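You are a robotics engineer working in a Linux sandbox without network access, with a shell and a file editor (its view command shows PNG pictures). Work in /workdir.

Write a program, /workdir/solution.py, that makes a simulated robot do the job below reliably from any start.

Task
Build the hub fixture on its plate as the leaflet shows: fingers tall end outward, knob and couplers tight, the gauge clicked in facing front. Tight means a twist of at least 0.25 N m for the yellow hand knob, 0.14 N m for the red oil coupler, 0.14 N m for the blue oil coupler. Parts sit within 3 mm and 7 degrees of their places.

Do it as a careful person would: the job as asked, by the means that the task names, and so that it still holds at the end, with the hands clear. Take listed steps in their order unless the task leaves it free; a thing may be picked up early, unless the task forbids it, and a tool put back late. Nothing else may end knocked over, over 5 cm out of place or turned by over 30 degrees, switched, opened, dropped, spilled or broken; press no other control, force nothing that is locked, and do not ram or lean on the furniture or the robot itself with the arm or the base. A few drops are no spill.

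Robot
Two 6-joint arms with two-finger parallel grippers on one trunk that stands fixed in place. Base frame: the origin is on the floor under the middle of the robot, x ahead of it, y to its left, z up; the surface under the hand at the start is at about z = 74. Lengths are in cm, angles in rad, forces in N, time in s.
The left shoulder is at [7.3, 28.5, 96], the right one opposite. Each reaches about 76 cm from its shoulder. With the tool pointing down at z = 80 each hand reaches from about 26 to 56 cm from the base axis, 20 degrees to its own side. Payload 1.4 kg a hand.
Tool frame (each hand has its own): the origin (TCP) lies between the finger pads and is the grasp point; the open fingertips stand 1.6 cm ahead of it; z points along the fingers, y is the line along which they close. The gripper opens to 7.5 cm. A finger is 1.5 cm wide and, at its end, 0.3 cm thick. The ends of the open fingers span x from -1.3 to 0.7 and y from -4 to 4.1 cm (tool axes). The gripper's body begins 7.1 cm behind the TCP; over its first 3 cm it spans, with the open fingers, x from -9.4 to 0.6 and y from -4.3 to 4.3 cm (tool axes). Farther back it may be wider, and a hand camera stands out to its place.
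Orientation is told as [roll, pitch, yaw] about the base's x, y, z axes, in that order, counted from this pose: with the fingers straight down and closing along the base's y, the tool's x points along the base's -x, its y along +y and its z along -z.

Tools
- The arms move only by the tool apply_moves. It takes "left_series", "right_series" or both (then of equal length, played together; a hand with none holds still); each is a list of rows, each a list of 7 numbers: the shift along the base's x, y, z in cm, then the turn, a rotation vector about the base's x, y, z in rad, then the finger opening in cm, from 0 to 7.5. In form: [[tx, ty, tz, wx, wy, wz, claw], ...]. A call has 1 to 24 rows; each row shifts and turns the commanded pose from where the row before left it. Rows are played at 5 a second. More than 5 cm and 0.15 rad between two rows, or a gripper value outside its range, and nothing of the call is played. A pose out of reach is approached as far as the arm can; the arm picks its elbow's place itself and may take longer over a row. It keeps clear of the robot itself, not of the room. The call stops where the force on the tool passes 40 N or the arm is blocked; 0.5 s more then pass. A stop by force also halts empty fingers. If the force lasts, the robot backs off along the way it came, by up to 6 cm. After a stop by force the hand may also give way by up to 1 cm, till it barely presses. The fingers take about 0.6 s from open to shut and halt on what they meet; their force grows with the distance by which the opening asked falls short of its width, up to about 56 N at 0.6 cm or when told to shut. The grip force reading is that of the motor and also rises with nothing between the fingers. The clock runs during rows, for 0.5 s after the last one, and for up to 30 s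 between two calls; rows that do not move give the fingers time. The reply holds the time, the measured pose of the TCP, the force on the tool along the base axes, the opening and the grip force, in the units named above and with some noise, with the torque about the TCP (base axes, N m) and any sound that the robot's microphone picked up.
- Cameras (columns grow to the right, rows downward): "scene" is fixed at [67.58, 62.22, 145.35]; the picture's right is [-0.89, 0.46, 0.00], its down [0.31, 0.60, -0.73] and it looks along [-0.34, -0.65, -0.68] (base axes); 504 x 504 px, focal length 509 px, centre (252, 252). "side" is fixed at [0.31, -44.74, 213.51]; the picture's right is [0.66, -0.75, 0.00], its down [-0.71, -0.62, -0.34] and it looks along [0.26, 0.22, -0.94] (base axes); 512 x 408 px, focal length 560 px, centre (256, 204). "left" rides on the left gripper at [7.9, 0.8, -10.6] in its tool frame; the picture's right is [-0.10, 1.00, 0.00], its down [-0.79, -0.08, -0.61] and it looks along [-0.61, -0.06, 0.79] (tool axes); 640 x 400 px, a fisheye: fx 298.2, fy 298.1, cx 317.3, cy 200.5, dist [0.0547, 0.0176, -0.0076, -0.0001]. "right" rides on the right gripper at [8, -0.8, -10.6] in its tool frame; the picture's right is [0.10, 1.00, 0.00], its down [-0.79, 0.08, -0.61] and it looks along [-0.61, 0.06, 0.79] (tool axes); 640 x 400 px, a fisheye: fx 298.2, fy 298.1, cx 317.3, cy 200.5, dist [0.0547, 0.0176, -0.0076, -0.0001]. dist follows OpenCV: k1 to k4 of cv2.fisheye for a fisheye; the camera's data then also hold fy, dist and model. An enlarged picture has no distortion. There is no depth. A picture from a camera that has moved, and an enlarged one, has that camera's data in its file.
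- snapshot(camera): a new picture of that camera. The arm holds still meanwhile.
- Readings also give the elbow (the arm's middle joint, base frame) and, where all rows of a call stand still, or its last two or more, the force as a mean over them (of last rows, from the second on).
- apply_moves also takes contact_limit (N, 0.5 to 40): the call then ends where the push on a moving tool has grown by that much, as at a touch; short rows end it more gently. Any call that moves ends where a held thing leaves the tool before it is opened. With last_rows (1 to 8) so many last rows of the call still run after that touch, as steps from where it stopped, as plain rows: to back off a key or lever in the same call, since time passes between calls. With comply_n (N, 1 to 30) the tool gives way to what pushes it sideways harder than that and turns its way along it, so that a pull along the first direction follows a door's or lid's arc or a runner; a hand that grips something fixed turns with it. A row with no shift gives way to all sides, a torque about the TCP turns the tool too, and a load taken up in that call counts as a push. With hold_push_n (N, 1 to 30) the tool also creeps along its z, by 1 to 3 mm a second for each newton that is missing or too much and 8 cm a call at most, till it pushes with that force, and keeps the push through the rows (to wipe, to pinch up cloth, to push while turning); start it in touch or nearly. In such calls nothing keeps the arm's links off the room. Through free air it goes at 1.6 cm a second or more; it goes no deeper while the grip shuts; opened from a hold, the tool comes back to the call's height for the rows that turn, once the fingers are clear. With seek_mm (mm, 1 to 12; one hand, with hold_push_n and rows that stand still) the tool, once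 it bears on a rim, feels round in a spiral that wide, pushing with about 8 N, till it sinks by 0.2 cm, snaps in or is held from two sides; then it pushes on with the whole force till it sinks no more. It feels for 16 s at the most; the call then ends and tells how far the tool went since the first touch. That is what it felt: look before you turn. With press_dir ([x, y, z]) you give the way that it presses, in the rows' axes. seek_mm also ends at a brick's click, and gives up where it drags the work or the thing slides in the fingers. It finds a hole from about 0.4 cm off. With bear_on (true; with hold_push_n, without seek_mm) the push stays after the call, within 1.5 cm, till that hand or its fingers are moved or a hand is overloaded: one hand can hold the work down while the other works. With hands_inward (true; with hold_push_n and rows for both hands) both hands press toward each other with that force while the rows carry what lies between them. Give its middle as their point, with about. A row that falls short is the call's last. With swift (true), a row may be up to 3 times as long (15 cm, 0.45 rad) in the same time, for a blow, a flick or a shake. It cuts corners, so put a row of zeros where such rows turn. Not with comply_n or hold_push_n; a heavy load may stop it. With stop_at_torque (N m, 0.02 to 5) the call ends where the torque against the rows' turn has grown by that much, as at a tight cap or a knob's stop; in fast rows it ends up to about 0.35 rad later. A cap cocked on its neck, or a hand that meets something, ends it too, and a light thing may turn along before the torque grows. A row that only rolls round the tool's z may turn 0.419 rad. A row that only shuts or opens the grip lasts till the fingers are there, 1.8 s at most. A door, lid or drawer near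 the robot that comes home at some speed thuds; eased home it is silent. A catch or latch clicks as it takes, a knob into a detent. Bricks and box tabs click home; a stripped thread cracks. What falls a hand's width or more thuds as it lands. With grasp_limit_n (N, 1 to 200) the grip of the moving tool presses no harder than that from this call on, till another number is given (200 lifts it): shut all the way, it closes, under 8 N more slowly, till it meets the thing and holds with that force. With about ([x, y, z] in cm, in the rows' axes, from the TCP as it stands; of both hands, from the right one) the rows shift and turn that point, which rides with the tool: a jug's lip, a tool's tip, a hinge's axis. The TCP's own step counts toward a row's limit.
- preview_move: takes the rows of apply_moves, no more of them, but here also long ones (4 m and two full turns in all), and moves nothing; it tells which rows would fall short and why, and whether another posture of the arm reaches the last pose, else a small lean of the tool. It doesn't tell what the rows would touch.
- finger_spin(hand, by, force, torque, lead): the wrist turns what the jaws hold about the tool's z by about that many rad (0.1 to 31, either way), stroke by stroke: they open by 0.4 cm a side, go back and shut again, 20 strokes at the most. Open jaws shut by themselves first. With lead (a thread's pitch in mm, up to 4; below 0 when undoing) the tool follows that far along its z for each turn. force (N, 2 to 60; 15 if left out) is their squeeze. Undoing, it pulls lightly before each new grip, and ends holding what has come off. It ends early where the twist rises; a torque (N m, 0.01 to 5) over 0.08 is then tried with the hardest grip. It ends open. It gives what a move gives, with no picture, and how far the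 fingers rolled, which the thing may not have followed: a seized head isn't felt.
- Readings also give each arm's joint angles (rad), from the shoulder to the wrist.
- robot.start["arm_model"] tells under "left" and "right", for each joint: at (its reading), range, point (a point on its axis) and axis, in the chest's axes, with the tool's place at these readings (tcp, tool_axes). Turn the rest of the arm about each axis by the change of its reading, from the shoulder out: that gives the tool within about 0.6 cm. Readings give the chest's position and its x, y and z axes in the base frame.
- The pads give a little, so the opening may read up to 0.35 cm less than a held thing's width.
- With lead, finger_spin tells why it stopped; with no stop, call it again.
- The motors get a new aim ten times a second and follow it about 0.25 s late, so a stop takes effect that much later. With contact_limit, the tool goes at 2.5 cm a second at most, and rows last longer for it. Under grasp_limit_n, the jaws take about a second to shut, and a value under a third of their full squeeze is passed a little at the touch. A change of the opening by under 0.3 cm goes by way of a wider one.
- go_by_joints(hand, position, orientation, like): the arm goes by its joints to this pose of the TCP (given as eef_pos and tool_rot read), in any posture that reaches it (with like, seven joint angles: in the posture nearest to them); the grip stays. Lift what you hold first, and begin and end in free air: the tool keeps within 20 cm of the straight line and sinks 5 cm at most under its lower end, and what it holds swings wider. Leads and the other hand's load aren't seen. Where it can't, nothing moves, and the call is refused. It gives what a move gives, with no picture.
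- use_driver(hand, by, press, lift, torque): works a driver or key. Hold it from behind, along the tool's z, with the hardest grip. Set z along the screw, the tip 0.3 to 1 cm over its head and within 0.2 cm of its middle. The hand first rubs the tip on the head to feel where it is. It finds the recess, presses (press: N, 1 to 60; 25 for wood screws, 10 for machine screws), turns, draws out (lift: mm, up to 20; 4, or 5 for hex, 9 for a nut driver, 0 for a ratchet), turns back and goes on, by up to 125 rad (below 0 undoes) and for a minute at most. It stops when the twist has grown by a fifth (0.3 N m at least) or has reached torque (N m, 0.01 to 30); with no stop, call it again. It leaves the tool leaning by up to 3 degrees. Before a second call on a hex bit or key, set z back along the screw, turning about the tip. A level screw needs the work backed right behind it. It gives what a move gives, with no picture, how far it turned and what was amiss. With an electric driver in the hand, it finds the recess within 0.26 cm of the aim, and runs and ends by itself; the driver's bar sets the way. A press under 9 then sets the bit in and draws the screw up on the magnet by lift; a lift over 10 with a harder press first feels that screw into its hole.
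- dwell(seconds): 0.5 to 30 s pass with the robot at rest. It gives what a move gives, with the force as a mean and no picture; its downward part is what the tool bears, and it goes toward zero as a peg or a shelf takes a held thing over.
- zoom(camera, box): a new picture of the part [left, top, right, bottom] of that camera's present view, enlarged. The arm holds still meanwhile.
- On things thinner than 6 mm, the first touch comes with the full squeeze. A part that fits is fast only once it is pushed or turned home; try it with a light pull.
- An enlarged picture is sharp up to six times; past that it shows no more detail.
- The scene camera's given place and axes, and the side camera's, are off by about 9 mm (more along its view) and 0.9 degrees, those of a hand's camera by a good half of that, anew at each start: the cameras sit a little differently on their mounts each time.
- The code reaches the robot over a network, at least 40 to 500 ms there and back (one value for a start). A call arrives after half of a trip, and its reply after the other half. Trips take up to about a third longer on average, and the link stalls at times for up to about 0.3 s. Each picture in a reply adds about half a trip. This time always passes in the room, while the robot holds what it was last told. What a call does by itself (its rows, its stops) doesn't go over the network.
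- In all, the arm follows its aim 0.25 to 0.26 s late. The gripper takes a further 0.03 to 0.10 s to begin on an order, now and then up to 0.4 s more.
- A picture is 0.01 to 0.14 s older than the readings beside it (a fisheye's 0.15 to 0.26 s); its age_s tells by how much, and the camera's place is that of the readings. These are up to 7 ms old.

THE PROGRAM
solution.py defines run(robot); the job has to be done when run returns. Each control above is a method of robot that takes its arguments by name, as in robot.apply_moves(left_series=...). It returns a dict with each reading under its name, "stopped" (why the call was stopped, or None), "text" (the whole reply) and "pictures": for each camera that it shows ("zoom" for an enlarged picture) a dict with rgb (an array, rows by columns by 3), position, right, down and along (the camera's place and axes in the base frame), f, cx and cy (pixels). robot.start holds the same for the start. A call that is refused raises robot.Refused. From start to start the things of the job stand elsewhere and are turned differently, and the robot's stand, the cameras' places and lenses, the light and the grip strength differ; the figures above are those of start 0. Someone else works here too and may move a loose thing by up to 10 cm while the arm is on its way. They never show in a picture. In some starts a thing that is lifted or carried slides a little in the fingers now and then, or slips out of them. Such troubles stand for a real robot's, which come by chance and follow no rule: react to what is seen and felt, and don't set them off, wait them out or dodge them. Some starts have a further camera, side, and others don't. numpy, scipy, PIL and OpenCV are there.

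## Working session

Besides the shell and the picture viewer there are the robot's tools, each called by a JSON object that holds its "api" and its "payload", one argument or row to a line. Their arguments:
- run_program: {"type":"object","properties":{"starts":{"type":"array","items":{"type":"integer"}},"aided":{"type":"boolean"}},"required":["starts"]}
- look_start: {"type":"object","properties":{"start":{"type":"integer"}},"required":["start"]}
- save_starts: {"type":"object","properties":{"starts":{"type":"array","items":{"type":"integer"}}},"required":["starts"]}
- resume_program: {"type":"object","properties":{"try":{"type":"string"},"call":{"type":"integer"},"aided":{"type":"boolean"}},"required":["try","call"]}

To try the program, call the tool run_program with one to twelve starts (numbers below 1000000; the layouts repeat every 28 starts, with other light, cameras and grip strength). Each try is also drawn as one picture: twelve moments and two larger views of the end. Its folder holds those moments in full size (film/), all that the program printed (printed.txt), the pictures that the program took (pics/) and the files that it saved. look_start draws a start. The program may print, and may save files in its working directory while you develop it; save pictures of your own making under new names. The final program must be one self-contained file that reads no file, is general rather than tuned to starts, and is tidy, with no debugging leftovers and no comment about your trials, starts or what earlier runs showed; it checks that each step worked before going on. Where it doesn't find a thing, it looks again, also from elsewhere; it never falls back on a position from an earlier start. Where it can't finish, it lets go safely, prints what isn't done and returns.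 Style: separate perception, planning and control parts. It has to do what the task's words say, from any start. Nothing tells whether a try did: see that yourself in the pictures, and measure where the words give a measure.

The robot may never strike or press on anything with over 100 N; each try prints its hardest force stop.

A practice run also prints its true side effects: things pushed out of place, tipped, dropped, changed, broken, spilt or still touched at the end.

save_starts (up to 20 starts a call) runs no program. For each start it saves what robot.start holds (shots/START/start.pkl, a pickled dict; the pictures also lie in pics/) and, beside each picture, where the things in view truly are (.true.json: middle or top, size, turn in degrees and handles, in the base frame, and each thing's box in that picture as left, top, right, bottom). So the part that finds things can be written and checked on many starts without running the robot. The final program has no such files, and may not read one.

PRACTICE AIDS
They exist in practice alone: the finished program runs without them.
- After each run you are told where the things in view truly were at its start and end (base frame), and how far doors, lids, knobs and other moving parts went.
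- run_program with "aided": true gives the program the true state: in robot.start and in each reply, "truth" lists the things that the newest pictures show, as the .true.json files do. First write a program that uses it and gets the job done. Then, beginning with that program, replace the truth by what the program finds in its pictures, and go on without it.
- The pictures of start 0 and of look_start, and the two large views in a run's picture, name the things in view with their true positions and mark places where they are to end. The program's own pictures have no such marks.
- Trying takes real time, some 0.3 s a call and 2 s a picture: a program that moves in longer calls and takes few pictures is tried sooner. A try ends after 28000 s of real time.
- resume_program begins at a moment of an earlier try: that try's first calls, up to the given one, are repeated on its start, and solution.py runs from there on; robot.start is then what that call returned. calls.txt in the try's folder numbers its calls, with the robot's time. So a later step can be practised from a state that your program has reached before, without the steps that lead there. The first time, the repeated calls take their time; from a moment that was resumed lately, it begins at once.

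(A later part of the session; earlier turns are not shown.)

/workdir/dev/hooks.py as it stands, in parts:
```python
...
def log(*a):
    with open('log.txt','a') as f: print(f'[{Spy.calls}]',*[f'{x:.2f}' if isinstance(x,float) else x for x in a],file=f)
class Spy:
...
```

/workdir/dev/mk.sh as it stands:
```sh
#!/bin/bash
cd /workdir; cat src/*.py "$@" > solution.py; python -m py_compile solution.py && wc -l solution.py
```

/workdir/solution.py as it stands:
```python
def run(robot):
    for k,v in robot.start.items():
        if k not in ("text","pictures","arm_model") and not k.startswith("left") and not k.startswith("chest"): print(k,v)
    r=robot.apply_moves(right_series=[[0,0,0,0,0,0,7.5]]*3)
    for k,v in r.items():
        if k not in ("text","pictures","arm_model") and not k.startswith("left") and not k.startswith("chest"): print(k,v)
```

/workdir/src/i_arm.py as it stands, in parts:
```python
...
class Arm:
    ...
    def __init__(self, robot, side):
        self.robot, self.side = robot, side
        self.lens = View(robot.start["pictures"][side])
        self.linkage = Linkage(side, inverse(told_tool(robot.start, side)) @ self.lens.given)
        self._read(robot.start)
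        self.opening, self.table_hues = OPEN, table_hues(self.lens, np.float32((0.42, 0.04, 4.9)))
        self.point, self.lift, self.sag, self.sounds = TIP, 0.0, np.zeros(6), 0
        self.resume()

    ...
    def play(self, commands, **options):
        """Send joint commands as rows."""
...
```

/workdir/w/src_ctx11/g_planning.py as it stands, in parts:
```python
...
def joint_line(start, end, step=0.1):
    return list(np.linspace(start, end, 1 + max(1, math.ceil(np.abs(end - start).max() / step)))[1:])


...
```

{"api": "resume_program", "payload": {
  "try": "047_start127",
  "call": 21
}}

```text
start 127: the program ran to its end; ended at 33 s after 1 calls; force stops 0; side effects: none; picture: runs/049_start127/film.png
truly, at the start (base frame, cm): steel dowel middle [44.4, -1.8, 75.4], turned 42.0 degrees; brass stop pin middle [35.0, -28.7, 75.8], turned 134.0 degrees; steel dowel middle [45.2, -42.8, 75.4], turned -15.0 degrees; brass stop pin middle [54.9, -36.5, 75.8], turned 1.0 degrees; grey fixture body middle [57.9, 11.7, 75.6], turned 135.0 degrees; rest finger middle [61.4, -41.9, 75.7], turned 35.0 degrees; rest finger middle [49.6, -35.4, 75.7], turned 1.0 degrees; rest finger middle [48.5, -49.4, 75.7], turned 10.0 degrees; rest finger middle [50.4, -41.9, 75.7], turned -28.0 degrees; rest finger middle [61.0, -37.3, 75.7], turned 34.0 degrees; rest finger middle [56.9, -45.7, 75.7], turned -7.0 degrees; rest finger middle [59.7, -50.8, 75.7], turned 11.0 degrees; rest finger middle [65.4, -53.6, 75.7], turned 17.0 degrees; red spring middle [34.8, -4.5, 75.1], turned -89.0 degrees; slotted collet middle [31.5, 3.7, 75.7], turned 126.0 degrees; black spreader cone middle [36.8, 15.6, 75.2], turned -22.0 degrees
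truly, at the end (base frame, cm): steel dowel middle [44.4, -1.8, 75.4], turned 42.0 degrees; brass stop pin middle [35.0, -28.7, 75.8], turned 134.0 degrees; steel dowel middle [45.2, -42.8, 75.4], turned -15.0 degrees; brass stop pin middle [54.9, -36.5, 75.8], turned 1.0 degrees; grey fixture body middle [57.9, 11.7, 75.6], turned 135.0 degrees; rest finger middle [61.4, -41.9, 75.7], turned 35.0 degrees; rest finger middle [49.6, -35.4, 75.7], turned 1.0 degrees; rest finger middle [48.5, -49.4, 75.7], turned 10.0 degrees; rest finger middle [50.4, -41.9, 75.7], turned -28.0 degrees; rest finger middle [61.0, -37.3, 75.7], turned 34.0 degrees; rest finger middle [56.9, -45.7, 75.7], turned -7.0 degrees; rest finger middle [59.7, -50.8, 75.7], turned 11.0 degrees; rest finger middle [65.4, -53.6, 75.7], turned 17.0 degrees; red spring middle [34.8, -4.5, 75.1], turned -89.0 degrees; slotted collet middle [31.5, 3.7, 75.7], turned 126.0 degrees; black spreader cone middle [36.8, 15.6, 75.2], turned -22.0 degrees
stopped None
t 31.3
right_eef_pos [54.52, -20.49, 91.99]
right_tool_rot [0.121, 0.042, -1.16]
right_ft_force [-6.4, 0.5, -2.5]
right_wrist_torque [-0.06, -0.21, 0.03]
right_finger_gap 7.47
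right_finger_force 0.1
right_joint angles [0.084, 0.934, 0.0, 0.721, 1.388, 1.494, 1.25]
right_elbow [29.1, -27.88, 111.54]
right joints allow a turn about the tool's z of [0.698, -0.175]
stopped None
t 32.5
right_eef_pos [54.55, -20.5, 92.06]
right_tool_rot [0.124, 0.04, -1.159]
right_ft_force [-6.9, -1.2, -2.3]
right_mean force [-6.42, -0.4, -2.23]
right_wrist_torque [-0.04, -0.17, 0.06]
right_finger_gap 7.47
right_finger_force 0.1
right_joint angles [0.084, 0.934, 0.0, 0.717, 1.388, 1.494, 1.25]
right_elbow [29.1, -27.88, 111.54]
right joints allow a turn about the tool's z of [0.698, -0.175]
```

{"api": "resume_program", "payload": {
  "try": "047_start127",
  "call": 22
}}

```text
start 127: the program ran to its end; ended at 34 s after 1 calls; force stops 0; side effects: none; picture: runs/050_start127/film.png
truly, at the start (base frame, cm): steel dowel middle [44.4, -1.8, 75.4], turned 42.0 degrees; brass stop pin middle [35.0, -28.7, 75.8], turned 134.0 degrees; steel dowel middle [45.2, -42.8, 75.4], turned -15.0 degrees; brass stop pin middle [54.9, -36.5, 75.8], turned 1.0 degrees; grey fixture body middle [57.9, 11.7, 75.6], turned 135.0 degrees; rest finger middle [61.4, -41.9, 75.7], turned 35.0 degrees; rest finger middle [49.6, -35.4, 75.7], turned 1.0 degrees; rest finger middle [48.5, -49.4, 75.7], turned 10.0 degrees; rest finger middle [50.4, -41.9, 75.7], turned -28.0 degrees; rest finger middle [61.0, -37.3, 75.7], turned 34.0 degrees; rest finger middle [56.9, -45.7, 75.7], turned -7.0 degrees; rest finger middle [59.7, -50.8, 75.7], turned 11.0 degrees; rest finger middle [65.4, -53.6, 75.7], turned 17.0 degrees; red spring middle [34.8, -4.5, 75.1], turned -89.0 degrees; slotted collet middle [31.5, 3.7, 75.7], turned 126.0 degrees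; black spreader cone middle [36.8, 15.6, 75.2], turned -22.0 degrees
truly, at the end (base frame, cm): steel dowel middle [44.4, -1.8, 75.4], turned 42.0 degrees; brass stop pin middle [35.0, -28.7, 75.8], turned 134.0 degrees; steel dowel middle [45.2, -42.8, 75.4], turned -15.0 degrees; brass stop pin middle [54.9, -36.5, 75.8], turned 1.0 degrees; grey fixture body middle [57.9, 11.7, 75.6], turned 135.0 degrees; rest finger middle [61.4, -41.9, 75.7], turned 35.0 degrees; rest finger middle [49.6, -35.4, 75.7], turned 1.0 degrees; rest finger middle [48.5, -49.4, 75.7], turned 10.0 degrees; rest finger middle [50.4, -41.9, 75.7], turned -28.0 degrees; rest finger middle [61.0, -37.3, 75.7], turned 34.0 degrees; rest finger middle [56.9, -45.7, 75.7], turned -7.0 degrees; rest finger middle [59.7, -50.8, 75.7], turned 11.0 degrees; rest finger middle [65.4, -53.6, 75.7], turned 17.0 degrees; red spring middle [34.8, -4.5, 75.1], turned -89.0 degrees; slotted collet middle [31.5, 3.7, 75.7], turned 126.0 degrees; black spreader cone middle [36.8, 15.6, 75.2], turned -22.0 degrees
stopped None
t 32.4
right_eef_pos [56.61, -20.46, 92.29]
right_tool_rot [0.187, 0.031, -1.16]
right_ft_force [-9.4, 0.4, -4.2]
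right_wrist_torque [0.02, -0.64, -0.01]
right_finger_gap 7.47
right_finger_force 0.1
right_joint angles [0.077, 0.979, 0.0, 0.632, 1.365, 1.482, 1.248]
right_elbow [29.8, -27.98, 110.54]
right joints allow a turn about the tool's z of [0.698, 0.0]
stopped None
t 33.7
right_eef_pos [56.63, -20.5, 92.13]
right_tool_rot [0.187, 0.031, -1.162]
right_ft_force [-7.2, -1.1, -3.2]
right_mean force [-8.2, -0.53, -3.59]
right_wrist_torque [0.06, -0.59, 0.0]
right_finger_gap 7.47
right_finger_force 0.1
right_joint angles [0.075, 0.983, 0.0, 0.63, 1.363, 1.48, 1.248]
right_elbow [29.93, -27.91, 110.47]
right joints allow a turn about the tool's z of [0.698, 0.0]
```

{"api": "resume_program", "payload": {
  "try": "047_start127",
  "call": 23
}}

```text
start 127: the program ran to its end; ended at 35 s after 1 calls; force stops 0; side effects: none; picture: runs/051_start127/film.png
truly, at the start (base frame, cm): steel dowel middle [44.4, -1.8, 75.4], turned 42.0 degrees; brass stop pin middle [35.0, -28.7, 75.8], turned 134.0 degrees; steel dowel middle [45.2, -42.8, 75.4], turned -15.0 degrees; brass stop pin middle [54.9, -36.5, 75.8], turned 1.0 degrees; grey fixture body middle [57.9, 11.7, 75.6], turned 135.0 degrees; rest finger middle [61.4, -41.9, 75.7], turned 35.0 degrees; rest finger middle [49.6, -35.4, 75.7], turned 1.0 degrees; rest finger middle [48.5, -49.4, 75.7], turned 10.0 degrees; rest finger middle [50.4, -41.9, 75.7], turned -28.0 degrees; rest finger middle [61.0, -37.3, 75.7], turned 34.0 degrees; rest finger middle [56.9, -45.7, 75.7], turned -7.0 degrees; rest finger middle [59.7, -50.8, 75.7], turned 11.0 degrees; rest finger middle [65.4, -53.6, 75.7], turned 17.0 degrees; red spring middle [34.8, -4.5, 75.1], turned -89.0 degrees; slotted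 collet middle [31.5, 3.7, 75.7], turned 126.0 degrees; black spreader cone middle [36.8, 15.6, 75.2], turned -22.0 degrees
truly, at the end (base frame, cm): steel dowel middle [44.4, -1.8, 75.4], turned 42.0 degrees; brass stop pin middle [35.0, -28.7, 75.8], turned 134.0 degrees; steel dowel middle [45.2, -42.8, 75.4], turned -15.0 degrees; brass stop pin middle [54.9, -36.5, 75.8], turned 1.0 degrees; grey fixture body middle [57.9, 11.7, 75.6], turned 135.0 degrees; rest finger middle [61.4, -41.9, 75.7], turned 35.0 degrees; rest finger middle [49.6, -35.4, 75.7], turned 1.0 degrees; rest finger middle [48.5, -49.4, 75.7], turned 10.0 degrees; rest finger middle [50.4, -41.9, 75.7], turned -28.0 degrees; rest finger middle [61.0, -37.3, 75.7], turned 34.0 degrees; rest finger middle [56.9, -45.7, 75.7], turned -7.0 degrees; rest finger middle [59.7, -50.8, 75.7], turned 11.0 degrees; rest finger middle [65.4, -53.6, 75.7], turned 17.0 degrees; red spring middle [34.8, -4.5, 75.1], turned -89.0 degrees; slotted collet middle [31.5, 3.7, 75.7], turned 126.0 degrees; black spreader cone middle [36.8, 15.6, 75.2], turned -22.0 degrees
stopped None
t 33.2
right_eef_pos [54.29, -20.55, 90.97]
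right_tool_rot [0.094, 0.063, -1.164]
right_ft_force [6.3, 1.3, -0.5]
right_wrist_torque [-0.01, -0.48, 0.02]
right_finger_gap 7.47
right_finger_force 0.1
right_joint angles [0.079, 0.96, 0.0, 0.714, 1.398, 1.482, 1.248]
right_elbow [29.5, -27.88, 111.04]
right hand out of reach, approached as far as the arm can row 1 (row 1: joint 4 at its end (1 is at the shoulder); short by 0.9 cm and 0.035 rad)
right joints allow a turn about the tool's z of [0.698, 0.0]
stopped None
t 34.5
right_eef_pos [53.94, -20.56, 90.73]
right_tool_rot [0.082, 0.066, -1.164]
right_ft_force [3.0, -0.6, -1.0]
right_mean force [3.94, 0.16, -0.86]
right_wrist_torque [0.02, -0.43, 0.05]
right_finger_gap 7.47
right_finger_force 0.1
right_joint angles [0.079, 0.956, 0.0, 0.73, 1.4, 1.482, 1.248]
right_elbow [29.5, -27.88, 111.04]
right joints allow a turn about the tool's z of [0.698, 0.0]
```

```bash
cd /workdir; cat > w/trace.py <<'E'

_old=Spy.__getattr__
def _ga(self,name):
    f=_old(self,name)
    if name!='apply_moves': return f
    def call(**k):
        r=f(**k)
        rows=k.get('right_series')
        if rows is not None:
            log('rows',len(rows),np.array(rows).sum(0),'last',np.array(rows[-2]),'joints',np.array(r['right_joint angles']),[(a,b) for a,b in r.items() if 'reach' in a or 'reach' in str(b) and a not in('text','pictures')])
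        if Spy.calls>30: raise SystemError
        return r
    return call
Spy.__getattr__=_ga
_f=Arm.follow
def _follow(self,path,**k):
    log('follow',self.side,len(path),'cmd',self.command,'sag',self.sag,'goal',path[-1],'max',np.max(path,0))
    return _f(self,path,**k)
Arm.follow=_follow
E
dev/mk.sh dev/hooks.py w/trace.py
```

```text
2687 solution.py
```

{"api": "run_program", "payload": {
  "starts": [127]
}}

```text
start 127: the program crashed; ended at 48 s after 31 calls; force stops 0; side effects: none; picture: runs/052_start127/film.png
truly, at the start (base frame, cm): steel dowel middle [44.4, -1.8, 75.4], turned 42.0 degrees; brass stop pin middle [35.0, -28.7, 75.8], turned 134.0 degrees; steel dowel middle [45.2, -42.8, 75.4], turned -15.0 degrees; brass stop pin middle [54.9, -36.5, 75.8], turned 1.0 degrees; grey fixture body middle [57.9, 11.7, 75.6], turned 135.0 degrees; rest finger middle [61.4, -41.9, 75.7], turned 35.0 degrees; rest finger middle [49.6, -35.4, 75.7], turned 1.0 degrees; rest finger middle [48.5, -49.4, 75.7], turned 10.0 degrees; rest finger middle [50.4, -41.9, 75.7], turned -28.0 degrees; rest finger middle [61.0, -37.3, 75.7], turned 34.0 degrees; rest finger middle [56.9, -45.7, 75.7], turned -7.0 degrees; rest finger middle [59.7, -50.8, 75.7], turned 11.0 degrees; rest finger middle [65.4, -53.6, 75.7], turned 17.0 degrees; red spring middle [34.8, -4.5, 75.1], turned -89.0 degrees; slotted collet middle [31.5, 3.7, 75.7], turned 126.0 degrees; black spreader cone middle [36.8, 15.6, 75.2], turned -22.0 degrees
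truly, at the end (base frame, cm): steel dowel middle [44.4, -1.8, 75.4], turned 42.0 degrees; brass stop pin middle [35.0, -28.7, 75.8], turned 134.0 degrees; steel dowel middle [45.2, -42.8, 75.4], turned -15.0 degrees; brass stop pin middle [54.9, -36.5, 75.8], turned 1.0 degrees; grey fixture body middle [57.9, 11.7, 75.6], turned 135.0 degrees; rest finger middle [61.4, -41.9, 75.7], turned 35.0 degrees; rest finger middle [49.6, -35.4, 75.7], turned 1.0 degrees; rest finger middle [48.5, -49.4, 75.7], turned 10.0 degrees; rest finger middle [50.4, -41.9, 75.7], turned -28.0 degrees; rest finger middle [61.0, -37.3, 75.7], turned 34.0 degrees; rest finger middle [56.9, -45.7, 75.7], turned -7.0 degrees; rest finger middle [59.7, -50.8, 75.7], turned 11.0 degrees; rest finger middle [65.4, -53.6, 75.7], turned 17.0 degrees; red spring middle [34.8, -4.5, 75.1], turned -89.0 degrees; slotted collet middle [31.5, 3.7, 75.7], turned 126.0 degrees; black spreader cone middle [36.8, 15.6, 75.2], turned -22.0 degrees
Traceback (most recent call last):
  File "solution.py", line 2623, in run
    stage()
    ~~~~~^^
  File "solution.py", line 2600, in build
    self.survey()
    ~~~~~~~~~~~^^
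  File "solution.py", line 1974, in survey
    self.set_up(left)
    ~~~~~~~~~~~^^^^^^
  File "solution.py", line 1908, in set_up
    self.first_sight(arm)
    ~~~~~~~~~~~~~~~~^^^^^
  File "solution.py", line 1898, in first_sight
    self.travel(arm, joints)
    ~~~~~~~~~~~^^^^^^^^^^^^^
  File "solution.py", line 1857, in travel
    arm.follow(plan_route(self.scene, arm.linkage, arm.joints, goal, gap, load, skip))
    ~~~~~~~~~~^^^^^^^^^^^^^^^^^^^^^^^^^^^^^^^^^^^^^^^^^^^^^^^^^^^^^^^^^^^^^^^^^^^^^^^^
  File "solution.py", line 2686, in _follow
    return _f(self,path,**k)
  File "solution.py", line 1760, in follow
    self.play(commands + commands[-1:], **options)
    ~~~~~~~~~^^^^^^^^^^^^^^^^^^^^^^^^^^^^^^^^^^^^^
  File "solution.py", line 1742, in play
    self._read(self.robot.apply_moves(**{self.side + "_series": rows[first:first + 24]}, **options))
               ~~~~~~~~~~~~~~~~~~~~~~^^^^^^^^^^^^^^^^^^^^^^^^^^^^^^^^^^^^^^^^^^^^^^^^^^^^^^^^^^^^^^
  File "solution.py", line 2679, in call
    if Spy.calls>30: raise SystemError
                     ^^^^^^^^^^^^^^^^^
SystemError
```

```bash
cd /workdir; cat runs/052_start127/log.txt | cut -c1-330
```

```text
[0] follow left 12 cmd [0.804 0.377 1.26  1.493 1.576 0.801] sag [0. 0. 0. 0. 0. 0.] goal [-0.35 -0.25  1.6   1.5   1.57  0.  ] max [0.708 0.325 1.6   1.5   1.575 0.734]
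[1] follow right 14 cmd [-0.785  0.085  1.636  1.416  1.585 -0.783] sag [0. 0. 0. 0. 0. 0.] goal [0.573 0.469 1.188 1.243 1.638 0.265] max [0.573 0.469 1.604 1.403 1.638 0.265]
[2] rows 15 [ 17.922  43.286  -1.897   0.048  -0.239   0.315 112.5  ] last [-1.124  4.166 -0.198  0.023 -0.012  0.023  7.5  ] joints [0.574 0.473 0.    1.18  1.246 1.635 0.264] []
[4] follow right 4 cmd [0.578 0.482 1.181 1.237 1.644 0.27 ] sag [-0.001 -0.002  0.005 -0.002  0.001  0.001] goal [0.207 0.625 1.048 1.251 1.521 0.031] max [0.483 0.625 1.145 1.251 1.606 0.207]
[5] rows 5 [  8.25  -12.592  -2.607   0.052   0.051  -0.113  37.5  ] last [ 1.644 -3.461 -0.716  0.014  0.008 -0.029  7.5  ] joints [0.201 0.618 0.    1.063 1.232 1.527 0.031] []
[6]   moving [-0.011 -0.014  0.077]
[7] follow right 12 cmd [0.201 0.636 1.046 1.243 1.516 0.028] sag [ 0.003  0.002 -0.005  0.01  -0.002  0.002] goal [ 0.323  0.862  0.846  1.367  1.568 -1.13 ] max [ 0.323  0.862  1.042  1.367  1.568 -0.065]
[8] rows 13 [ 2.984  1.68  -4.804 -0.234  0.089  1.272 97.5  ] last [ 0.351  0.353 -0.426 -0.012  0.01   0.107  7.5  ] joints [ 0.326  0.862  0.     0.852  1.372  1.566 -1.126] []
[9]   moving [-0.124  0.031  0.01 ]
[10] follow right 6 cmd [ 0.331  0.878  0.834  1.383  1.572 -1.134] sag [ 0.001  0.004 -0.009  0.008 -0.001 -0.001] goal [ 0.309  0.7    1.012  1.343  1.573 -1.669] max [ 0.324  0.829  1.012  1.364  1.573 -1.214]
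[11] rows 7 [ 0.379 -1.672  3.993 -0.033 -0.059  0.514 52.5  ] last [ 0.017 -0.141  0.514 -0.008 -0.007  0.087  7.5  ] joints [ 0.311  0.712  0.     0.997  1.36   1.569 -1.67 ] []
[12]   moving [-0.138  0.022  0.043]
[13] follow right 12 cmd [ 0.305  0.691  1.01   1.346  1.578 -1.675] sag [ 0.    -0.004  0.001 -0.002  0.002 -0.   ] goal [ 0.079  0.325  1.801  0.543  1.253 -0.523] max [ 0.292  0.674  1.801  1.289  1.543 -0.523]
[14] rows 13 [-4.26  -3.423 -4.563  0.667 -0.091 -1.223 97.5  ] last [-0.498 -0.088 -0.254  0.065  0.001 -0.088  7.5  ] joints [ 0.079  0.326  0.     1.796  0.546  1.255 -0.527] []
[15]   moving [-0.031  0.062  0.096]
[16] follow right 7 cmd [ 0.074  0.308  1.809  0.535  1.249 -0.519] sag [ 0.    -0.005  0.004 -0.005  0.001  0.002] goal [0.213 0.506 1.507 0.74  1.534 0.075] max [0.213 0.506 1.753 0.74  1.534 0.075]
[17] rows 8 [ 1.723  4.22  -0.855 -0.049  0.205 -0.514 60.   ] last [ 0.27   0.629 -0.035 -0.008  0.015 -0.075  7.5  ] joints [0.215 0.499 0.    1.518 0.731 1.538 0.08 ] []
[18] follow right 6 cmd [0.219 0.514 1.504 0.742 1.541 0.083] sag [-0.001 -0.001 -0.003  0.    -0.002 -0.001] goal [0.345 0.349 1.761 0.561 1.815 0.672] max [0.345 0.475 1.761 0.706 1.815 0.672]
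[19] rows 7 [-2.253  2.902  0.878  0.048 -0.162 -0.521 52.5  ] last [-0.318  0.417  0.055  0.015 -0.032 -0.085  7.5  ] joints [0.346 0.356 0.    1.751 0.565 1.812 0.667] []
[20] follow right 11 cmd [0.349 0.336 1.765 0.555 1.82  0.676] sag [-0.002 -0.005  0.004 -0.003 -0.     0.002] goal [0.082 0.951 0.681 1.445 1.488 1.248] max [0.32  0.951 1.652 1.445 1.782 1.248]
[21] rows 12 [ 6.826 -4.151  1.166  0.378  0.48  -0.736 90.   ] last [ 0.2   -0.584  0.092  0.03   0.043 -0.074  7.5  ] joints [0.082 0.941 0.    0.723 1.384 1.494 1.253] []
[21]   resume [-0.     0.011 -0.043  0.062 -0.005 -0.006]
[21] follow right 1 cmd [0.08  0.935 0.728 1.38  1.493 1.256] sag [-0.002 -0.005  0.004 -0.003 -0.     0.002] goal [0.082 0.951 0.681 1.445 1.488 1.248] max [0.082 0.951 0.681 1.445 1.488 1.248]
[22] rows 2 [-0.796  0.095  0.165  0.007  0.042  0.012 15.   ] last [-0.796  0.095  0.165  0.007  0.042  0.012  7.5  ] joints [0.082 0.97  0.    0.637 1.367 1.48  1.25 ] []
[22]   resume [ 0.001 -0.021  0.048  0.076  0.009 -0.001]
[22] follow right 1 cmd [0.08  0.967 0.637 1.366 1.479 1.251] sag [-0.002 -0.005  0.004 -0.003 -0.     0.002] goal [0.082 0.951 0.681 1.445 1.488 1.248] max [0.082 0.951 0.681 1.445 1.488 1.248]
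[23] rows 2 [-2.848 -0.459 -0.026 -0.024  0.101  0.005 15.   ] last [-2.848 -0.459 -0.026 -0.024  0.101  0.005  7.5  ] joints [0.08  0.96  0.    0.716 1.4   1.482 1.25 ] [('right hand out of reach, approached as far as the arm can', 'row 1 (row 1: joint 4 at its end (1 is at the shoulder); short by 0.7 cm and 0.035 rad)')]
[24]   moving [-0.134 -0.078 -0.127]
[25] follow right 6 cmd [0.08  0.933 0.692 1.448 1.494 1.244] sag [-0.    -0.011 -0.016  0.023  0.005  0.001] goal [0.083 0.769 0.892 1.394 1.486 1.774] max [0.083 0.927 0.892 1.399 1.486 1.774]
[26] rows 7 [-0.507  0.191  3.788  0.037  0.023 -0.53  52.5  ] last [-0.135 -0.05   0.693  0.007  0.003 -0.086  7.5  ] joints [0.059 0.738 0.    0.962 1.445 1.435 1.744] []
[26]   resume [ 0.023  0.031 -0.07  -0.05   0.052  0.031]
[26] follow right 1 cmd [0.06  0.727 0.946 1.468 1.438 1.744] sag [-0.    -0.011 -0.016  0.023  0.005  0.001] goal [0.083 0.769 0.892 1.394 1.486 1.774] max [0.083 0.769 0.892 1.394 1.486 1.774]
[27] rows 2 [ 2.776  0.541 -0.164 -0.05  -0.089 -0.011 15.   ] last [ 2.776  0.541 -0.164 -0.05  -0.089 -0.011  7.5  ] joints [0.08  0.744 0.    0.908 1.408 1.478 1.784] []
[28]   moving [-0.066 -0.095  0.004]
[29] follow right 18 cmd [0.088 0.771 0.869 1.411 1.497 1.78 ] sag [ 0.002  0.005 -0.025  0.014  0.01  -0.005] goal [-0.35 -0.25  1.6   1.5   1.57  0.  ] max [0.054 0.684 1.6   1.5   1.57  1.683]
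[30] rows 19 [-28.597 -17.064  13.36   -0.449  -0.188   1.294 142.5  ] last [-1.608 -0.512  0.077 -0.035  0.001  0.07   7.5  ] joints [-0.344 -0.255  0.     1.581  1.522  1.599  0.012] []
[30] follow left 13 cmd [-0.355 -0.263  1.607  1.5    1.57  -0.005] sag [-0.001  0.003  0.001 -0.002 -0.006 -0.001] goal [0.864 0.918 0.583 1.162 1.577 0.013] max [0.864 0.918 1.52  1.477 1.58  0.013]
```

```bash
cd /workdir; grep -H "resume" runs/04[0-7]_*/log.txt runs/03[5-9]_*/log.txt | cut -c1-150 | head -70; python - <<'E'
import pickle,glob
import numpy as np
np.set_printoptions(precision=3,suppress=True,linewidth=200)
for f in sorted(glob.glob('/workdir/runs/052_start127/n/*.pkl')):
    r=pickle.load(open(f,'rb')); print(r['call'],r['joints'],r['errors'][:6])
E
```

```text
runs/041_start33/log.txt:[684]   resume [ 0.014  0.059 -0.08   0.048  0.02  -0.001]
runs/041_start33/log.txt:[898]   resume [ 0.001  0.034 -0.072  0.058 -0.009 -0.003]
runs/041_start49/log.txt:[133]   resume [ 0.004 -0.011  0.079 -0.037 -0.003 -0.007]
runs/041_start49/log.txt:[136]   resume [ 0.     0.013 -0.086  0.054  0.004  0.008]
runs/041_start49/log.txt:[157]   resume [-0.002 -0.03   0.066 -0.032  0.    -0.   ]
runs/041_start49/log.txt:[160]   resume [-0.002 -0.039  0.086 -0.037 -0.002 -0.005]
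runs/041_start49/log.txt:[434]   resume [ 0.003  0.021 -0.062  0.036 -0.022  0.013]
runs/041_start49/log.txt:[443]   resume [-0.001 -0.017  0.048 -0.072  0.029 -0.009]
runs/041_start49/log.txt:[473]   resume [ 0.005 -0.057  0.1   -0.095  0.01  -0.009]
runs/041_start49/log.txt:[492]   resume [-0.012  0.064 -0.054  0.005 -0.005 -0.014]
runs/041_start50/log.txt:[314]   resume [ 0.012  0.091  0.137 -0.223 -0.001 -0.025]
runs/041_start50/log.txt:[315]   resume [ 0.011  0.091  0.129 -0.21  -0.003 -0.024]
runs/041_start50/log.txt:[316]   resume [ 0.011  0.092  0.129 -0.21  -0.003 -0.024]
runs/041_start50/log.txt:[320]   resume [-0.001  0.079  0.077 -0.168  0.005  0.009]
runs/041_start50/log.txt:[321]   resume [-0.001  0.141  0.102 -0.255  0.005  0.009]
runs/041_start50/log.txt:[323]   resume [-0.074 -0.041  0.184 -0.247  0.086  0.601]
runs/041_start50/log.txt:[324]   resume [-0.074 -0.041  0.184 -0.247  0.086  0.602]
runs/041_start50/log.txt:[325]   resume [-0.074 -0.041  0.184 -0.246  0.086  0.602]
runs/041_start60/log.txt:[209]   resume [ 0.004 -0.026  0.063 -0.029 -0.008 -0.009]
runs/041_start60/log.txt:[244]   resume [ 0.008  0.04  -0.061  0.037 -0.013  0.003]
runs/041_start62/log.txt:[108]   resume [ 0.037  0.002  0.087 -0.108 -0.022  0.033]
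runs/041_start62/log.txt:[109]   resume [ 0.037  0.046  0.085 -0.149 -0.022  0.034]
runs/041_start62/log.txt:[113]   resume [ 0.032  0.007  0.066 -0.08  -0.007  0.033]
runs/041_start62/log.txt:[114]   resume [ 0.033  0.05   0.07  -0.127 -0.007  0.033]
runs/041_start62/log.txt:[118]   resume [ 0.028 -0.01   0.081 -0.094 -0.005  0.033]
runs/041_start62/log.txt:[119]   resume [ 0.028  0.032  0.085 -0.141 -0.005  0.033]
runs/041_start62/log.txt:[123]   resume [ 0.043  0.012  0.076 -0.1   -0.014  0.04 ]
runs/041_start62/log.txt:[124]   resume [ 0.044  0.055  0.076 -0.143 -0.014  0.04 ]
runs/041_start62/log.txt:[128]   resume [ 0.034  0.009  0.058 -0.08  -0.007  0.033]
runs/041_start62/log.txt:[129]   resume [ 0.035  0.051  0.059 -0.126 -0.006  0.034]
runs/041_start62/log.txt:[133]   resume [ 0.042  0.01   0.088 -0.115 -0.014  0.048]
runs/041_start62/log.txt:[134]   resume [ 0.042  0.053  0.088 -0.158 -0.015  0.049]
runs/041_start62/log.txt:[138]   resume [ 0.03  -0.001  0.066 -0.079 -0.008  0.029]
runs/041_start62/log.txt:[139]   resume [ 0.03   0.042  0.067 -0.126 -0.007  0.028]
runs/041_start62/log.txt:[143]   resume [ 0.032  0.015  0.062 -0.078 -0.009  0.031]
runs/041_start62/log.txt:[144]   resume [ 0.032  0.044  0.066 -0.114 -0.01   0.033]
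runs/041_start62/log.txt:[148]   resume [ 0.045 -0.     0.088 -0.115 -0.009  0.044]
runs/041_start62/log.txt:[149]   resume [ 0.045  0.042  0.088 -0.159 -0.01   0.045]
runs/041_start62/log.txt:[153]   resume [ 0.031  0.005  0.069 -0.086 -0.008  0.033]
runs/041_start62/log.txt:[154]   resume [ 0.031  0.047  0.073 -0.133 -0.009  0.034]
runs/041_start62/log.txt:[158]   resume [ 0.047  0.011  0.1   -0.14  -0.018  0.049]
runs/041_start62/log.txt:[159]   resume [ 0.048  0.043  0.094 -0.168 -0.018  0.049]
runs/041_start62/log.txt:[163]   resume [ 0.033  0.013  0.06  -0.077 -0.015  0.032]
runs/041_start62/log.txt:[164]   resume [ 0.034  0.042  0.064 -0.112 -0.014  0.033]
runs/041_start62/log.txt:[168]   resume [ 0.043  0.001  0.089 -0.115 -0.012  0.046]
runs/041_start62/log.txt:[169]   resume [ 0.043  0.044  0.09  -0.159 -0.014  0.046]
runs/041_start62/log.txt:[173]   resume [ 0.03   0.004  0.055 -0.073 -0.011  0.03 ]
runs/041_start62/log.txt:[174]   resume [ 0.03   0.047  0.058 -0.12  -0.011  0.031]
runs/041_start62/log.txt:[178]   resume [ 0.044  0.01   0.086 -0.116 -0.012  0.046]
runs/041_start62/log.txt:[179]   resume [ 0.044  0.041  0.083 -0.144 -0.013  0.046]
runs/041_start62/log.txt:[183]   resume [ 0.04   0.003  0.097 -0.125 -0.018  0.04 ]
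runs/041_start62/log.txt:[184]   resume [ 0.04   0.047  0.095 -0.167 -0.018  0.042]
runs/041_start62/log.txt:[188]   resume [ 0.029  0.006  0.064 -0.076 -0.007  0.03 ]
runs/041_start62/log.txt:[189]   resume [ 0.029  0.048  0.068 -0.122 -0.007  0.031]
runs/041_start62/log.txt:[193]   resume [ 0.031  0.008  0.077 -0.094 -0.009  0.033]
runs/041_start62/log.txt:[194]   resume [ 0.031  0.038  0.079 -0.127 -0.009  0.033]
runs/041_start62/log.txt:[198]   resume [ 0.043  0.009  0.092 -0.123 -0.014  0.044]
runs/041_start62/log.txt:[199]   resume [ 0.043  0.04   0.089 -0.152 -0.014  0.045]
runs/041_start62/log.txt:[200]   resume [-0.095 -0.108  0.005 -0.025  0.056 -0.039]
runs/041_start65/log.txt:[213]   resume [ 0.004 -0.028  0.067 -0.04   0.014  0.005]
runs/041_start69/log.txt:[351]   resume [-0.007  0.058 -0.125  0.132 -0.    -0.007]
runs/041_start69/log.txt:[368]   resume [ 0.016  0.056 -0.094  0.081  0.044  0.017]
runs/041_start69/log.txt:[410]   resume [ 0.001  0.047 -0.075  0.07   0.017 -0.001]
runs/041_start69/log.txt:[462]   resume [-0.005  0.042 -0.078  0.068 -0.023 -0.006]
runs/041_start69/log.txt:[475]   resume [ 0.03   0.031 -0.082  0.068  0.034  0.013]
runs/041_start69/log.txt:[493]   resume [-0.03   0.068 -0.085  0.066 -0.054 -0.035]
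runs/041_start69/log.txt:[579]   resume [-0.015 -0.038  0.058 -0.064 -0.03  -0.003]
runs/041_start69/log.txt:[587]   resume [-0.027  0.015 -0.041  0.043 -0.063 -0.018]
runs/041_start69/log.txt:[612]   resume [-0.012 -0.023  0.06  -0.054 -0.006 -0.009]
runs/041_start69/log.txt:[636]   resume [-0.008  0.073 -0.13   0.093 -0.018  0.016]
3 [0.575 0.474 1.177 1.249 1.635 0.265] [0. 0. 0. 0. 0. 0.]
4 [0.575 0.474 1.177 1.249 1.635 0.265] [0. 0. 0. 0. 0. 0.]
7 [0.2   0.619 1.06  1.236 1.527 0.032] [ 0.     0.005  0.005  0.077  0.05  -0.018]
10 [ 0.327  0.855  0.861  1.368  1.566 -1.123] [ 0.     0.001  0.007  0.08   0.042 -0.054]
13 [ 0.312  0.706  1.006  1.357  1.569 -1.668] [ 0.     0.004  0.005  0.075  0.037 -0.058]
16 [ 0.08   0.324  1.794  0.551  1.256 -0.525] [ 0.     0.005  0.005  0.077  0.034 -0.063]
18 [0.215 0.501 1.516 0.735 1.537 0.081] [ 0.     0.005  0.002  0.082  0.037 -0.062]
20 [0.344 0.356 1.749 0.568 1.811 0.667] [ 0.     0.004  0.005  0.08   0.037 -0.061]
25 [0.078 0.958 0.723 1.4   1.48  1.248] [ 0.     0.005  0.007  0.081  0.038 -0.058]
29 [0.078 0.739 0.914 1.406 1.477 1.782] [ 0.     0.006  0.004  0.083  0.039 -0.059]
```

View /workdir/runs/050_start127/film.png

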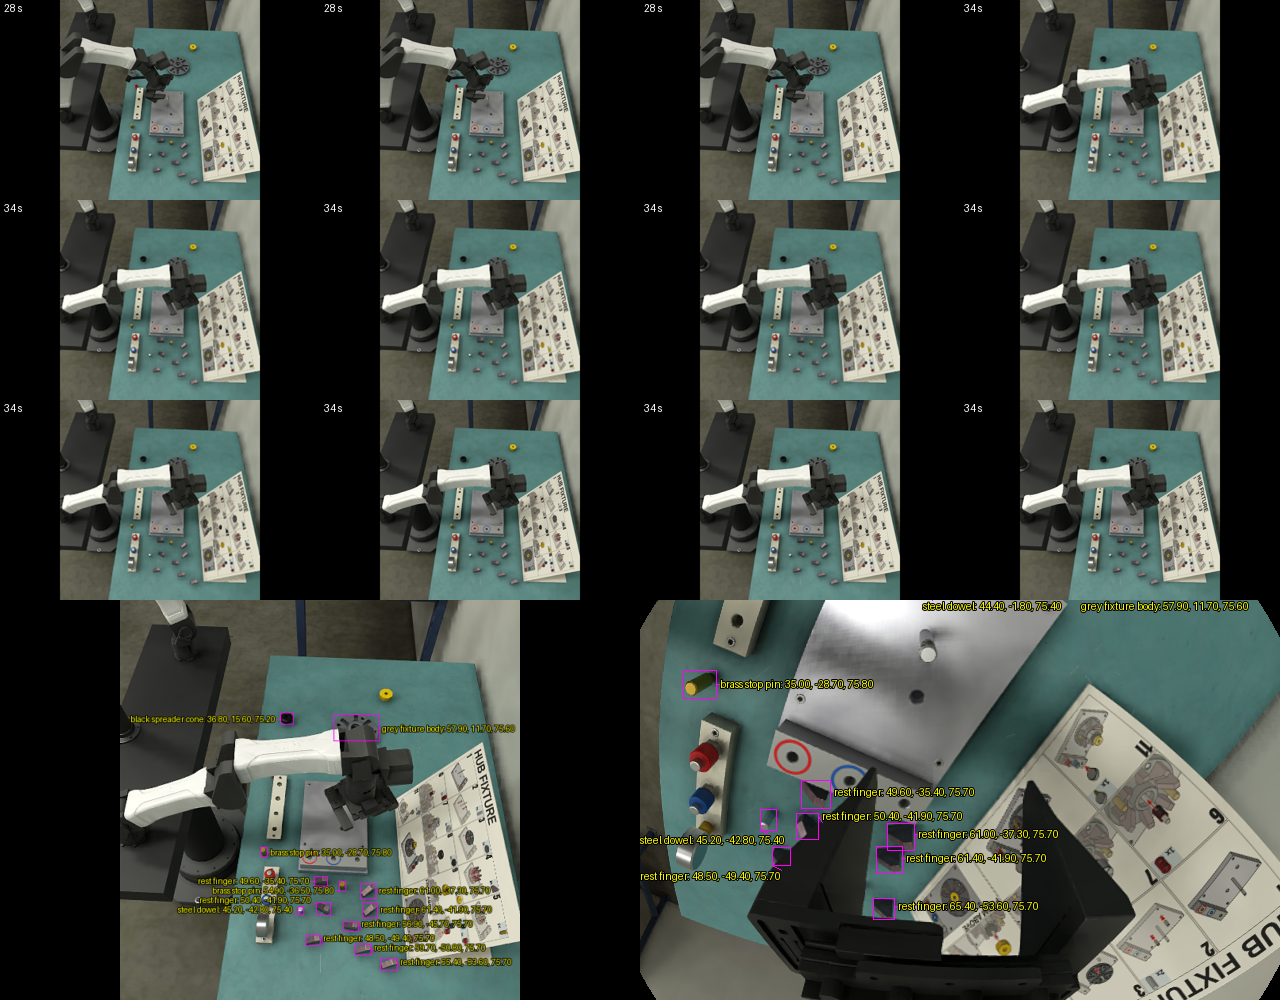

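```bash
cd /workdir; cat > w/probe.py <<'E'

def run(robot):
    np.set_printoptions(precision=3,suppress=True,linewidth=200)
    arm=Arm(robot,'right')
    arm.command=np.array([0.349,0.336,1.765,0.555,1.82,0.676])
    def go(j):
        arm.play(joint_line(arm.command,np.array(j))+[np.array(j)]*2)
        r=arm.reply
        print(np.array(j),'->',np.delete(np.array(r['right_joint angles']),2),r['right_ft_force'],r['right_wrist_torque'],[b for a,b in r.items() if 'reach' in a])
    for j6 in (1.248,0.0,-1.248):
      for j4 in (1.1,1.3,1.35,1.4,1.45,1.5,1.4,1.2):
        go([0.082,0.951,0.681,j4,1.488,j6])
    for j6 in (1.248,):
      for j4 in (1.1,1.3,1.35,1.4,1.45,1.5,1.4,1.2):
        go([0.082,0.4,1.2,j4,1.488,j6])
E
cat src/[a-i]*.py > solution.py; cat >> solution.py <<'E'
def log(*a): pass
def note(*a,**k): pass
E
cat w/probe.py >> solution.py; sed -i 's/self.lens = View(robot.start\["pictures"\]\[side\])/self.lens = View(robot.snapshot(camera=side)["pictures"][side])/' solution.py
```

```text
(no output)
```

{"api": "resume_program", "payload": {
  "try": "052_start127",
  "call": 19
}}

```text
start 127: the program ran to its end; ended at 85 s after 34 calls; force stops 0; side effects: none; picture: runs/053_start127/film.png
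truly, at the start (base frame, cm): steel dowel middle [44.4, -1.8, 75.4], turned 42.0 degrees; brass stop pin middle [35.0, -28.7, 75.8], turned 134.0 degrees; steel dowel middle [45.2, -42.8, 75.4], turned -15.0 degrees; brass stop pin middle [54.9, -36.5, 75.8], turned 1.0 degrees; grey fixture body middle [57.9, 11.7, 75.6], turned 135.0 degrees; rest finger middle [61.4, -41.9, 75.7], turned 35.0 degrees; rest finger middle [49.6, -35.4, 75.7], turned 1.0 degrees; rest finger middle [48.5, -49.4, 75.7], turned 10.0 degrees; rest finger middle [50.4, -41.9, 75.7], turned -28.0 degrees; rest finger middle [61.0, -37.3, 75.7], turned 34.0 degrees; rest finger middle [56.9, -45.7, 75.7], turned -7.0 degrees; rest finger middle [59.7, -50.8, 75.7], turned 11.0 degrees; rest finger middle [65.4, -53.6, 75.7], turned 17.0 degrees; red spring middle [34.8, -4.5, 75.1], turned -89.0 degrees; slotted collet middle [31.5, 3.7, 75.7], turned 126.0 degrees; black spreader cone middle [36.8, 15.6, 75.2], turned -22.0 degrees
truly, at the end (base frame, cm): steel dowel middle [44.4, -1.8, 75.4], turned 42.0 degrees; brass stop pin middle [35.0, -28.7, 75.8], turned 134.0 degrees; steel dowel middle [45.2, -42.8, 75.4], turned -15.0 degrees; brass stop pin middle [54.9, -36.5, 75.8], turned 1.0 degrees; grey fixture body middle [57.9, 11.7, 75.6], turned 135.0 degrees; rest finger middle [61.4, -41.9, 75.7], turned 35.0 degrees; rest finger middle [49.6, -35.4, 75.7], turned 1.0 degrees; rest finger middle [48.5, -49.4, 75.7], turned 10.0 degrees; rest finger middle [50.4, -41.9, 75.7], turned -28.0 degrees; rest finger middle [61.0, -37.3, 75.7], turned 34.0 degrees; rest finger middle [56.9, -45.7, 75.7], turned -7.0 degrees; rest finger middle [59.7, -50.8, 75.7], turned 11.0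 degrees; rest finger middle [65.4, -53.6, 75.7], turned 17.0 degrees; red spring middle [34.8, -4.5, 75.1], turned -89.0 degrees; slotted collet middle [31.5, 3.7, 75.7], turned 126.0 degrees; black spreader cone middle [36.8, 15.6, 75.2], turned -22.0 degrees
2, -0.02] []
[0.082 0.951 0.681 1.45  1.488 0.   ] -> [0.084 0.953 0.677 1.382 1.492 0.   ] [-0.8, 0.0, -1.1] [0.04, -0.21, -0.01] []
[0.082 0.951 0.681 1.5   1.488 0.   ] -> [0.084 0.955 0.681 1.386 1.492 0.   ] [-0.1, 0.8, -1.0] [0.02, -0.39, -0.01] []
[0.082 0.951 0.681 1.4   1.488 0.   ] -> [0.084 0.951 0.684 1.379 1.491 0.   ] [-1.8, 0.6, -0.9] [-0.01, -0.09, 0.0] []
[0.082 0.951 0.681 1.2   1.488 0.   ] -> [0.086 0.953 0.681 1.203 1.489 0.002] [0.2, -0.2, 0.1] [0.04, 0.02, 0.02] []
[ 0.082  0.951  0.681  1.1    1.488 -1.248] -> [ 0.084  0.958  0.668  1.108  1.487 -1.244] [1.9, 1.2, -0.1] [0.03, 0.02, -0.01] []
[ 0.082  0.951  0.681  1.3    1.488 -1.248] -> [ 0.084  0.96   0.661  1.307  1.487 -1.244] [3.4, 0.1, 0.5] [0.01, 0.02, -0.01] []
[ 0.082  0.951  0.681  1.35   1.488 -1.248] -> [ 0.084  0.962  0.665  1.354  1.487 -1.246] [3.2, 0.7, 1.0] [-0.02, 0.03, -0.01] []
[ 0.082  0.951  0.681  1.4    1.488 -1.248] -> [ 0.084  0.96   0.667  1.377  1.487 -1.246] [1.1, 0.2, -0.7] [-0.03, -0.07, 0.0] []
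[ 0.082  0.951  0.681  1.45   1.488 -1.248] -> [ 0.082  0.96   0.66   1.381  1.487 -1.246] [2.0, 1.0, 0.6] [0.03, -0.28, -0.01] []
[ 0.082  0.951  0.681  1.5    1.488 -1.248] -> [ 0.082  0.96   0.661  1.382  1.487 -1.246] [1.2, 0.2, -0.3] [0.02, -0.43, -0.01] []
[ 0.082  0.951  0.681  1.4    1.488 -1.248] -> [ 0.084  0.96   0.66   1.375  1.487 -1.246] [3.9, 0.1, -0.6] [-0.04, -0.11, -0.02] []
[ 0.082  0.951  0.681  1.2    1.488 -1.248] -> [ 0.082  0.96   0.665  1.213  1.485 -1.246] [-4.1, 0.4, -1.1] [0.0, -0.01, -0.05] []
[0.082 0.4   1.2   1.1   1.488 1.248] -> [0.08  0.421 1.19  1.107 1.484 1.241] [3.5, 0.3, 0.0] [0.0, 0.02, -0.01] []
[0.082 0.4   1.2   1.3   1.488 1.248] -> [0.08  0.417 1.192 1.299 1.487 1.244] [0.6, -0.2, 0.7] [0.0, 0.01, 0.04] []
[0.082 0.4   1.2   1.35  1.488 1.248] -> [0.08  0.415 1.192 1.342 1.487 1.243] [1.7, 0.6, 0.7] [-0.02, -0.02, 0.01] []
[0.082 0.4   1.2   1.4   1.488 1.248] -> [0.082 0.414 1.192 1.396 1.487 1.246] [2.1, 0.4, -0.5] [-0.01, -0.07, -0.02] []
[0.082 0.4   1.2   1.45  1.488 1.248] -> [0.082 0.414 1.194 1.449 1.487 1.246] [2.3, 0.5, -0.4] [-0.01, 0.01, -0.02] []
[0.082 0.4   1.2   1.5   1.488 1.248] -> [0.082 0.414 1.194 1.48  1.489 1.246] [-0.5, -0.6, -1.1] [0.04, -0.13, -0.01] []
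[0.082 0.4   1.2   1.4   1.488 1.248] -> [0.082 0.414 1.192 1.405 1.487 1.248] [1.9, -0.1, 1.8] [-0.01, 0.01, 0.03] []
[0.082 0.4   1.2   1.2   1.488 1.248] -> [0.08  0.412 1.192 1.216 1.487 1.248] [-0.7, -0.2, -0.3] [0.04, 0.02, -0.01] []
```

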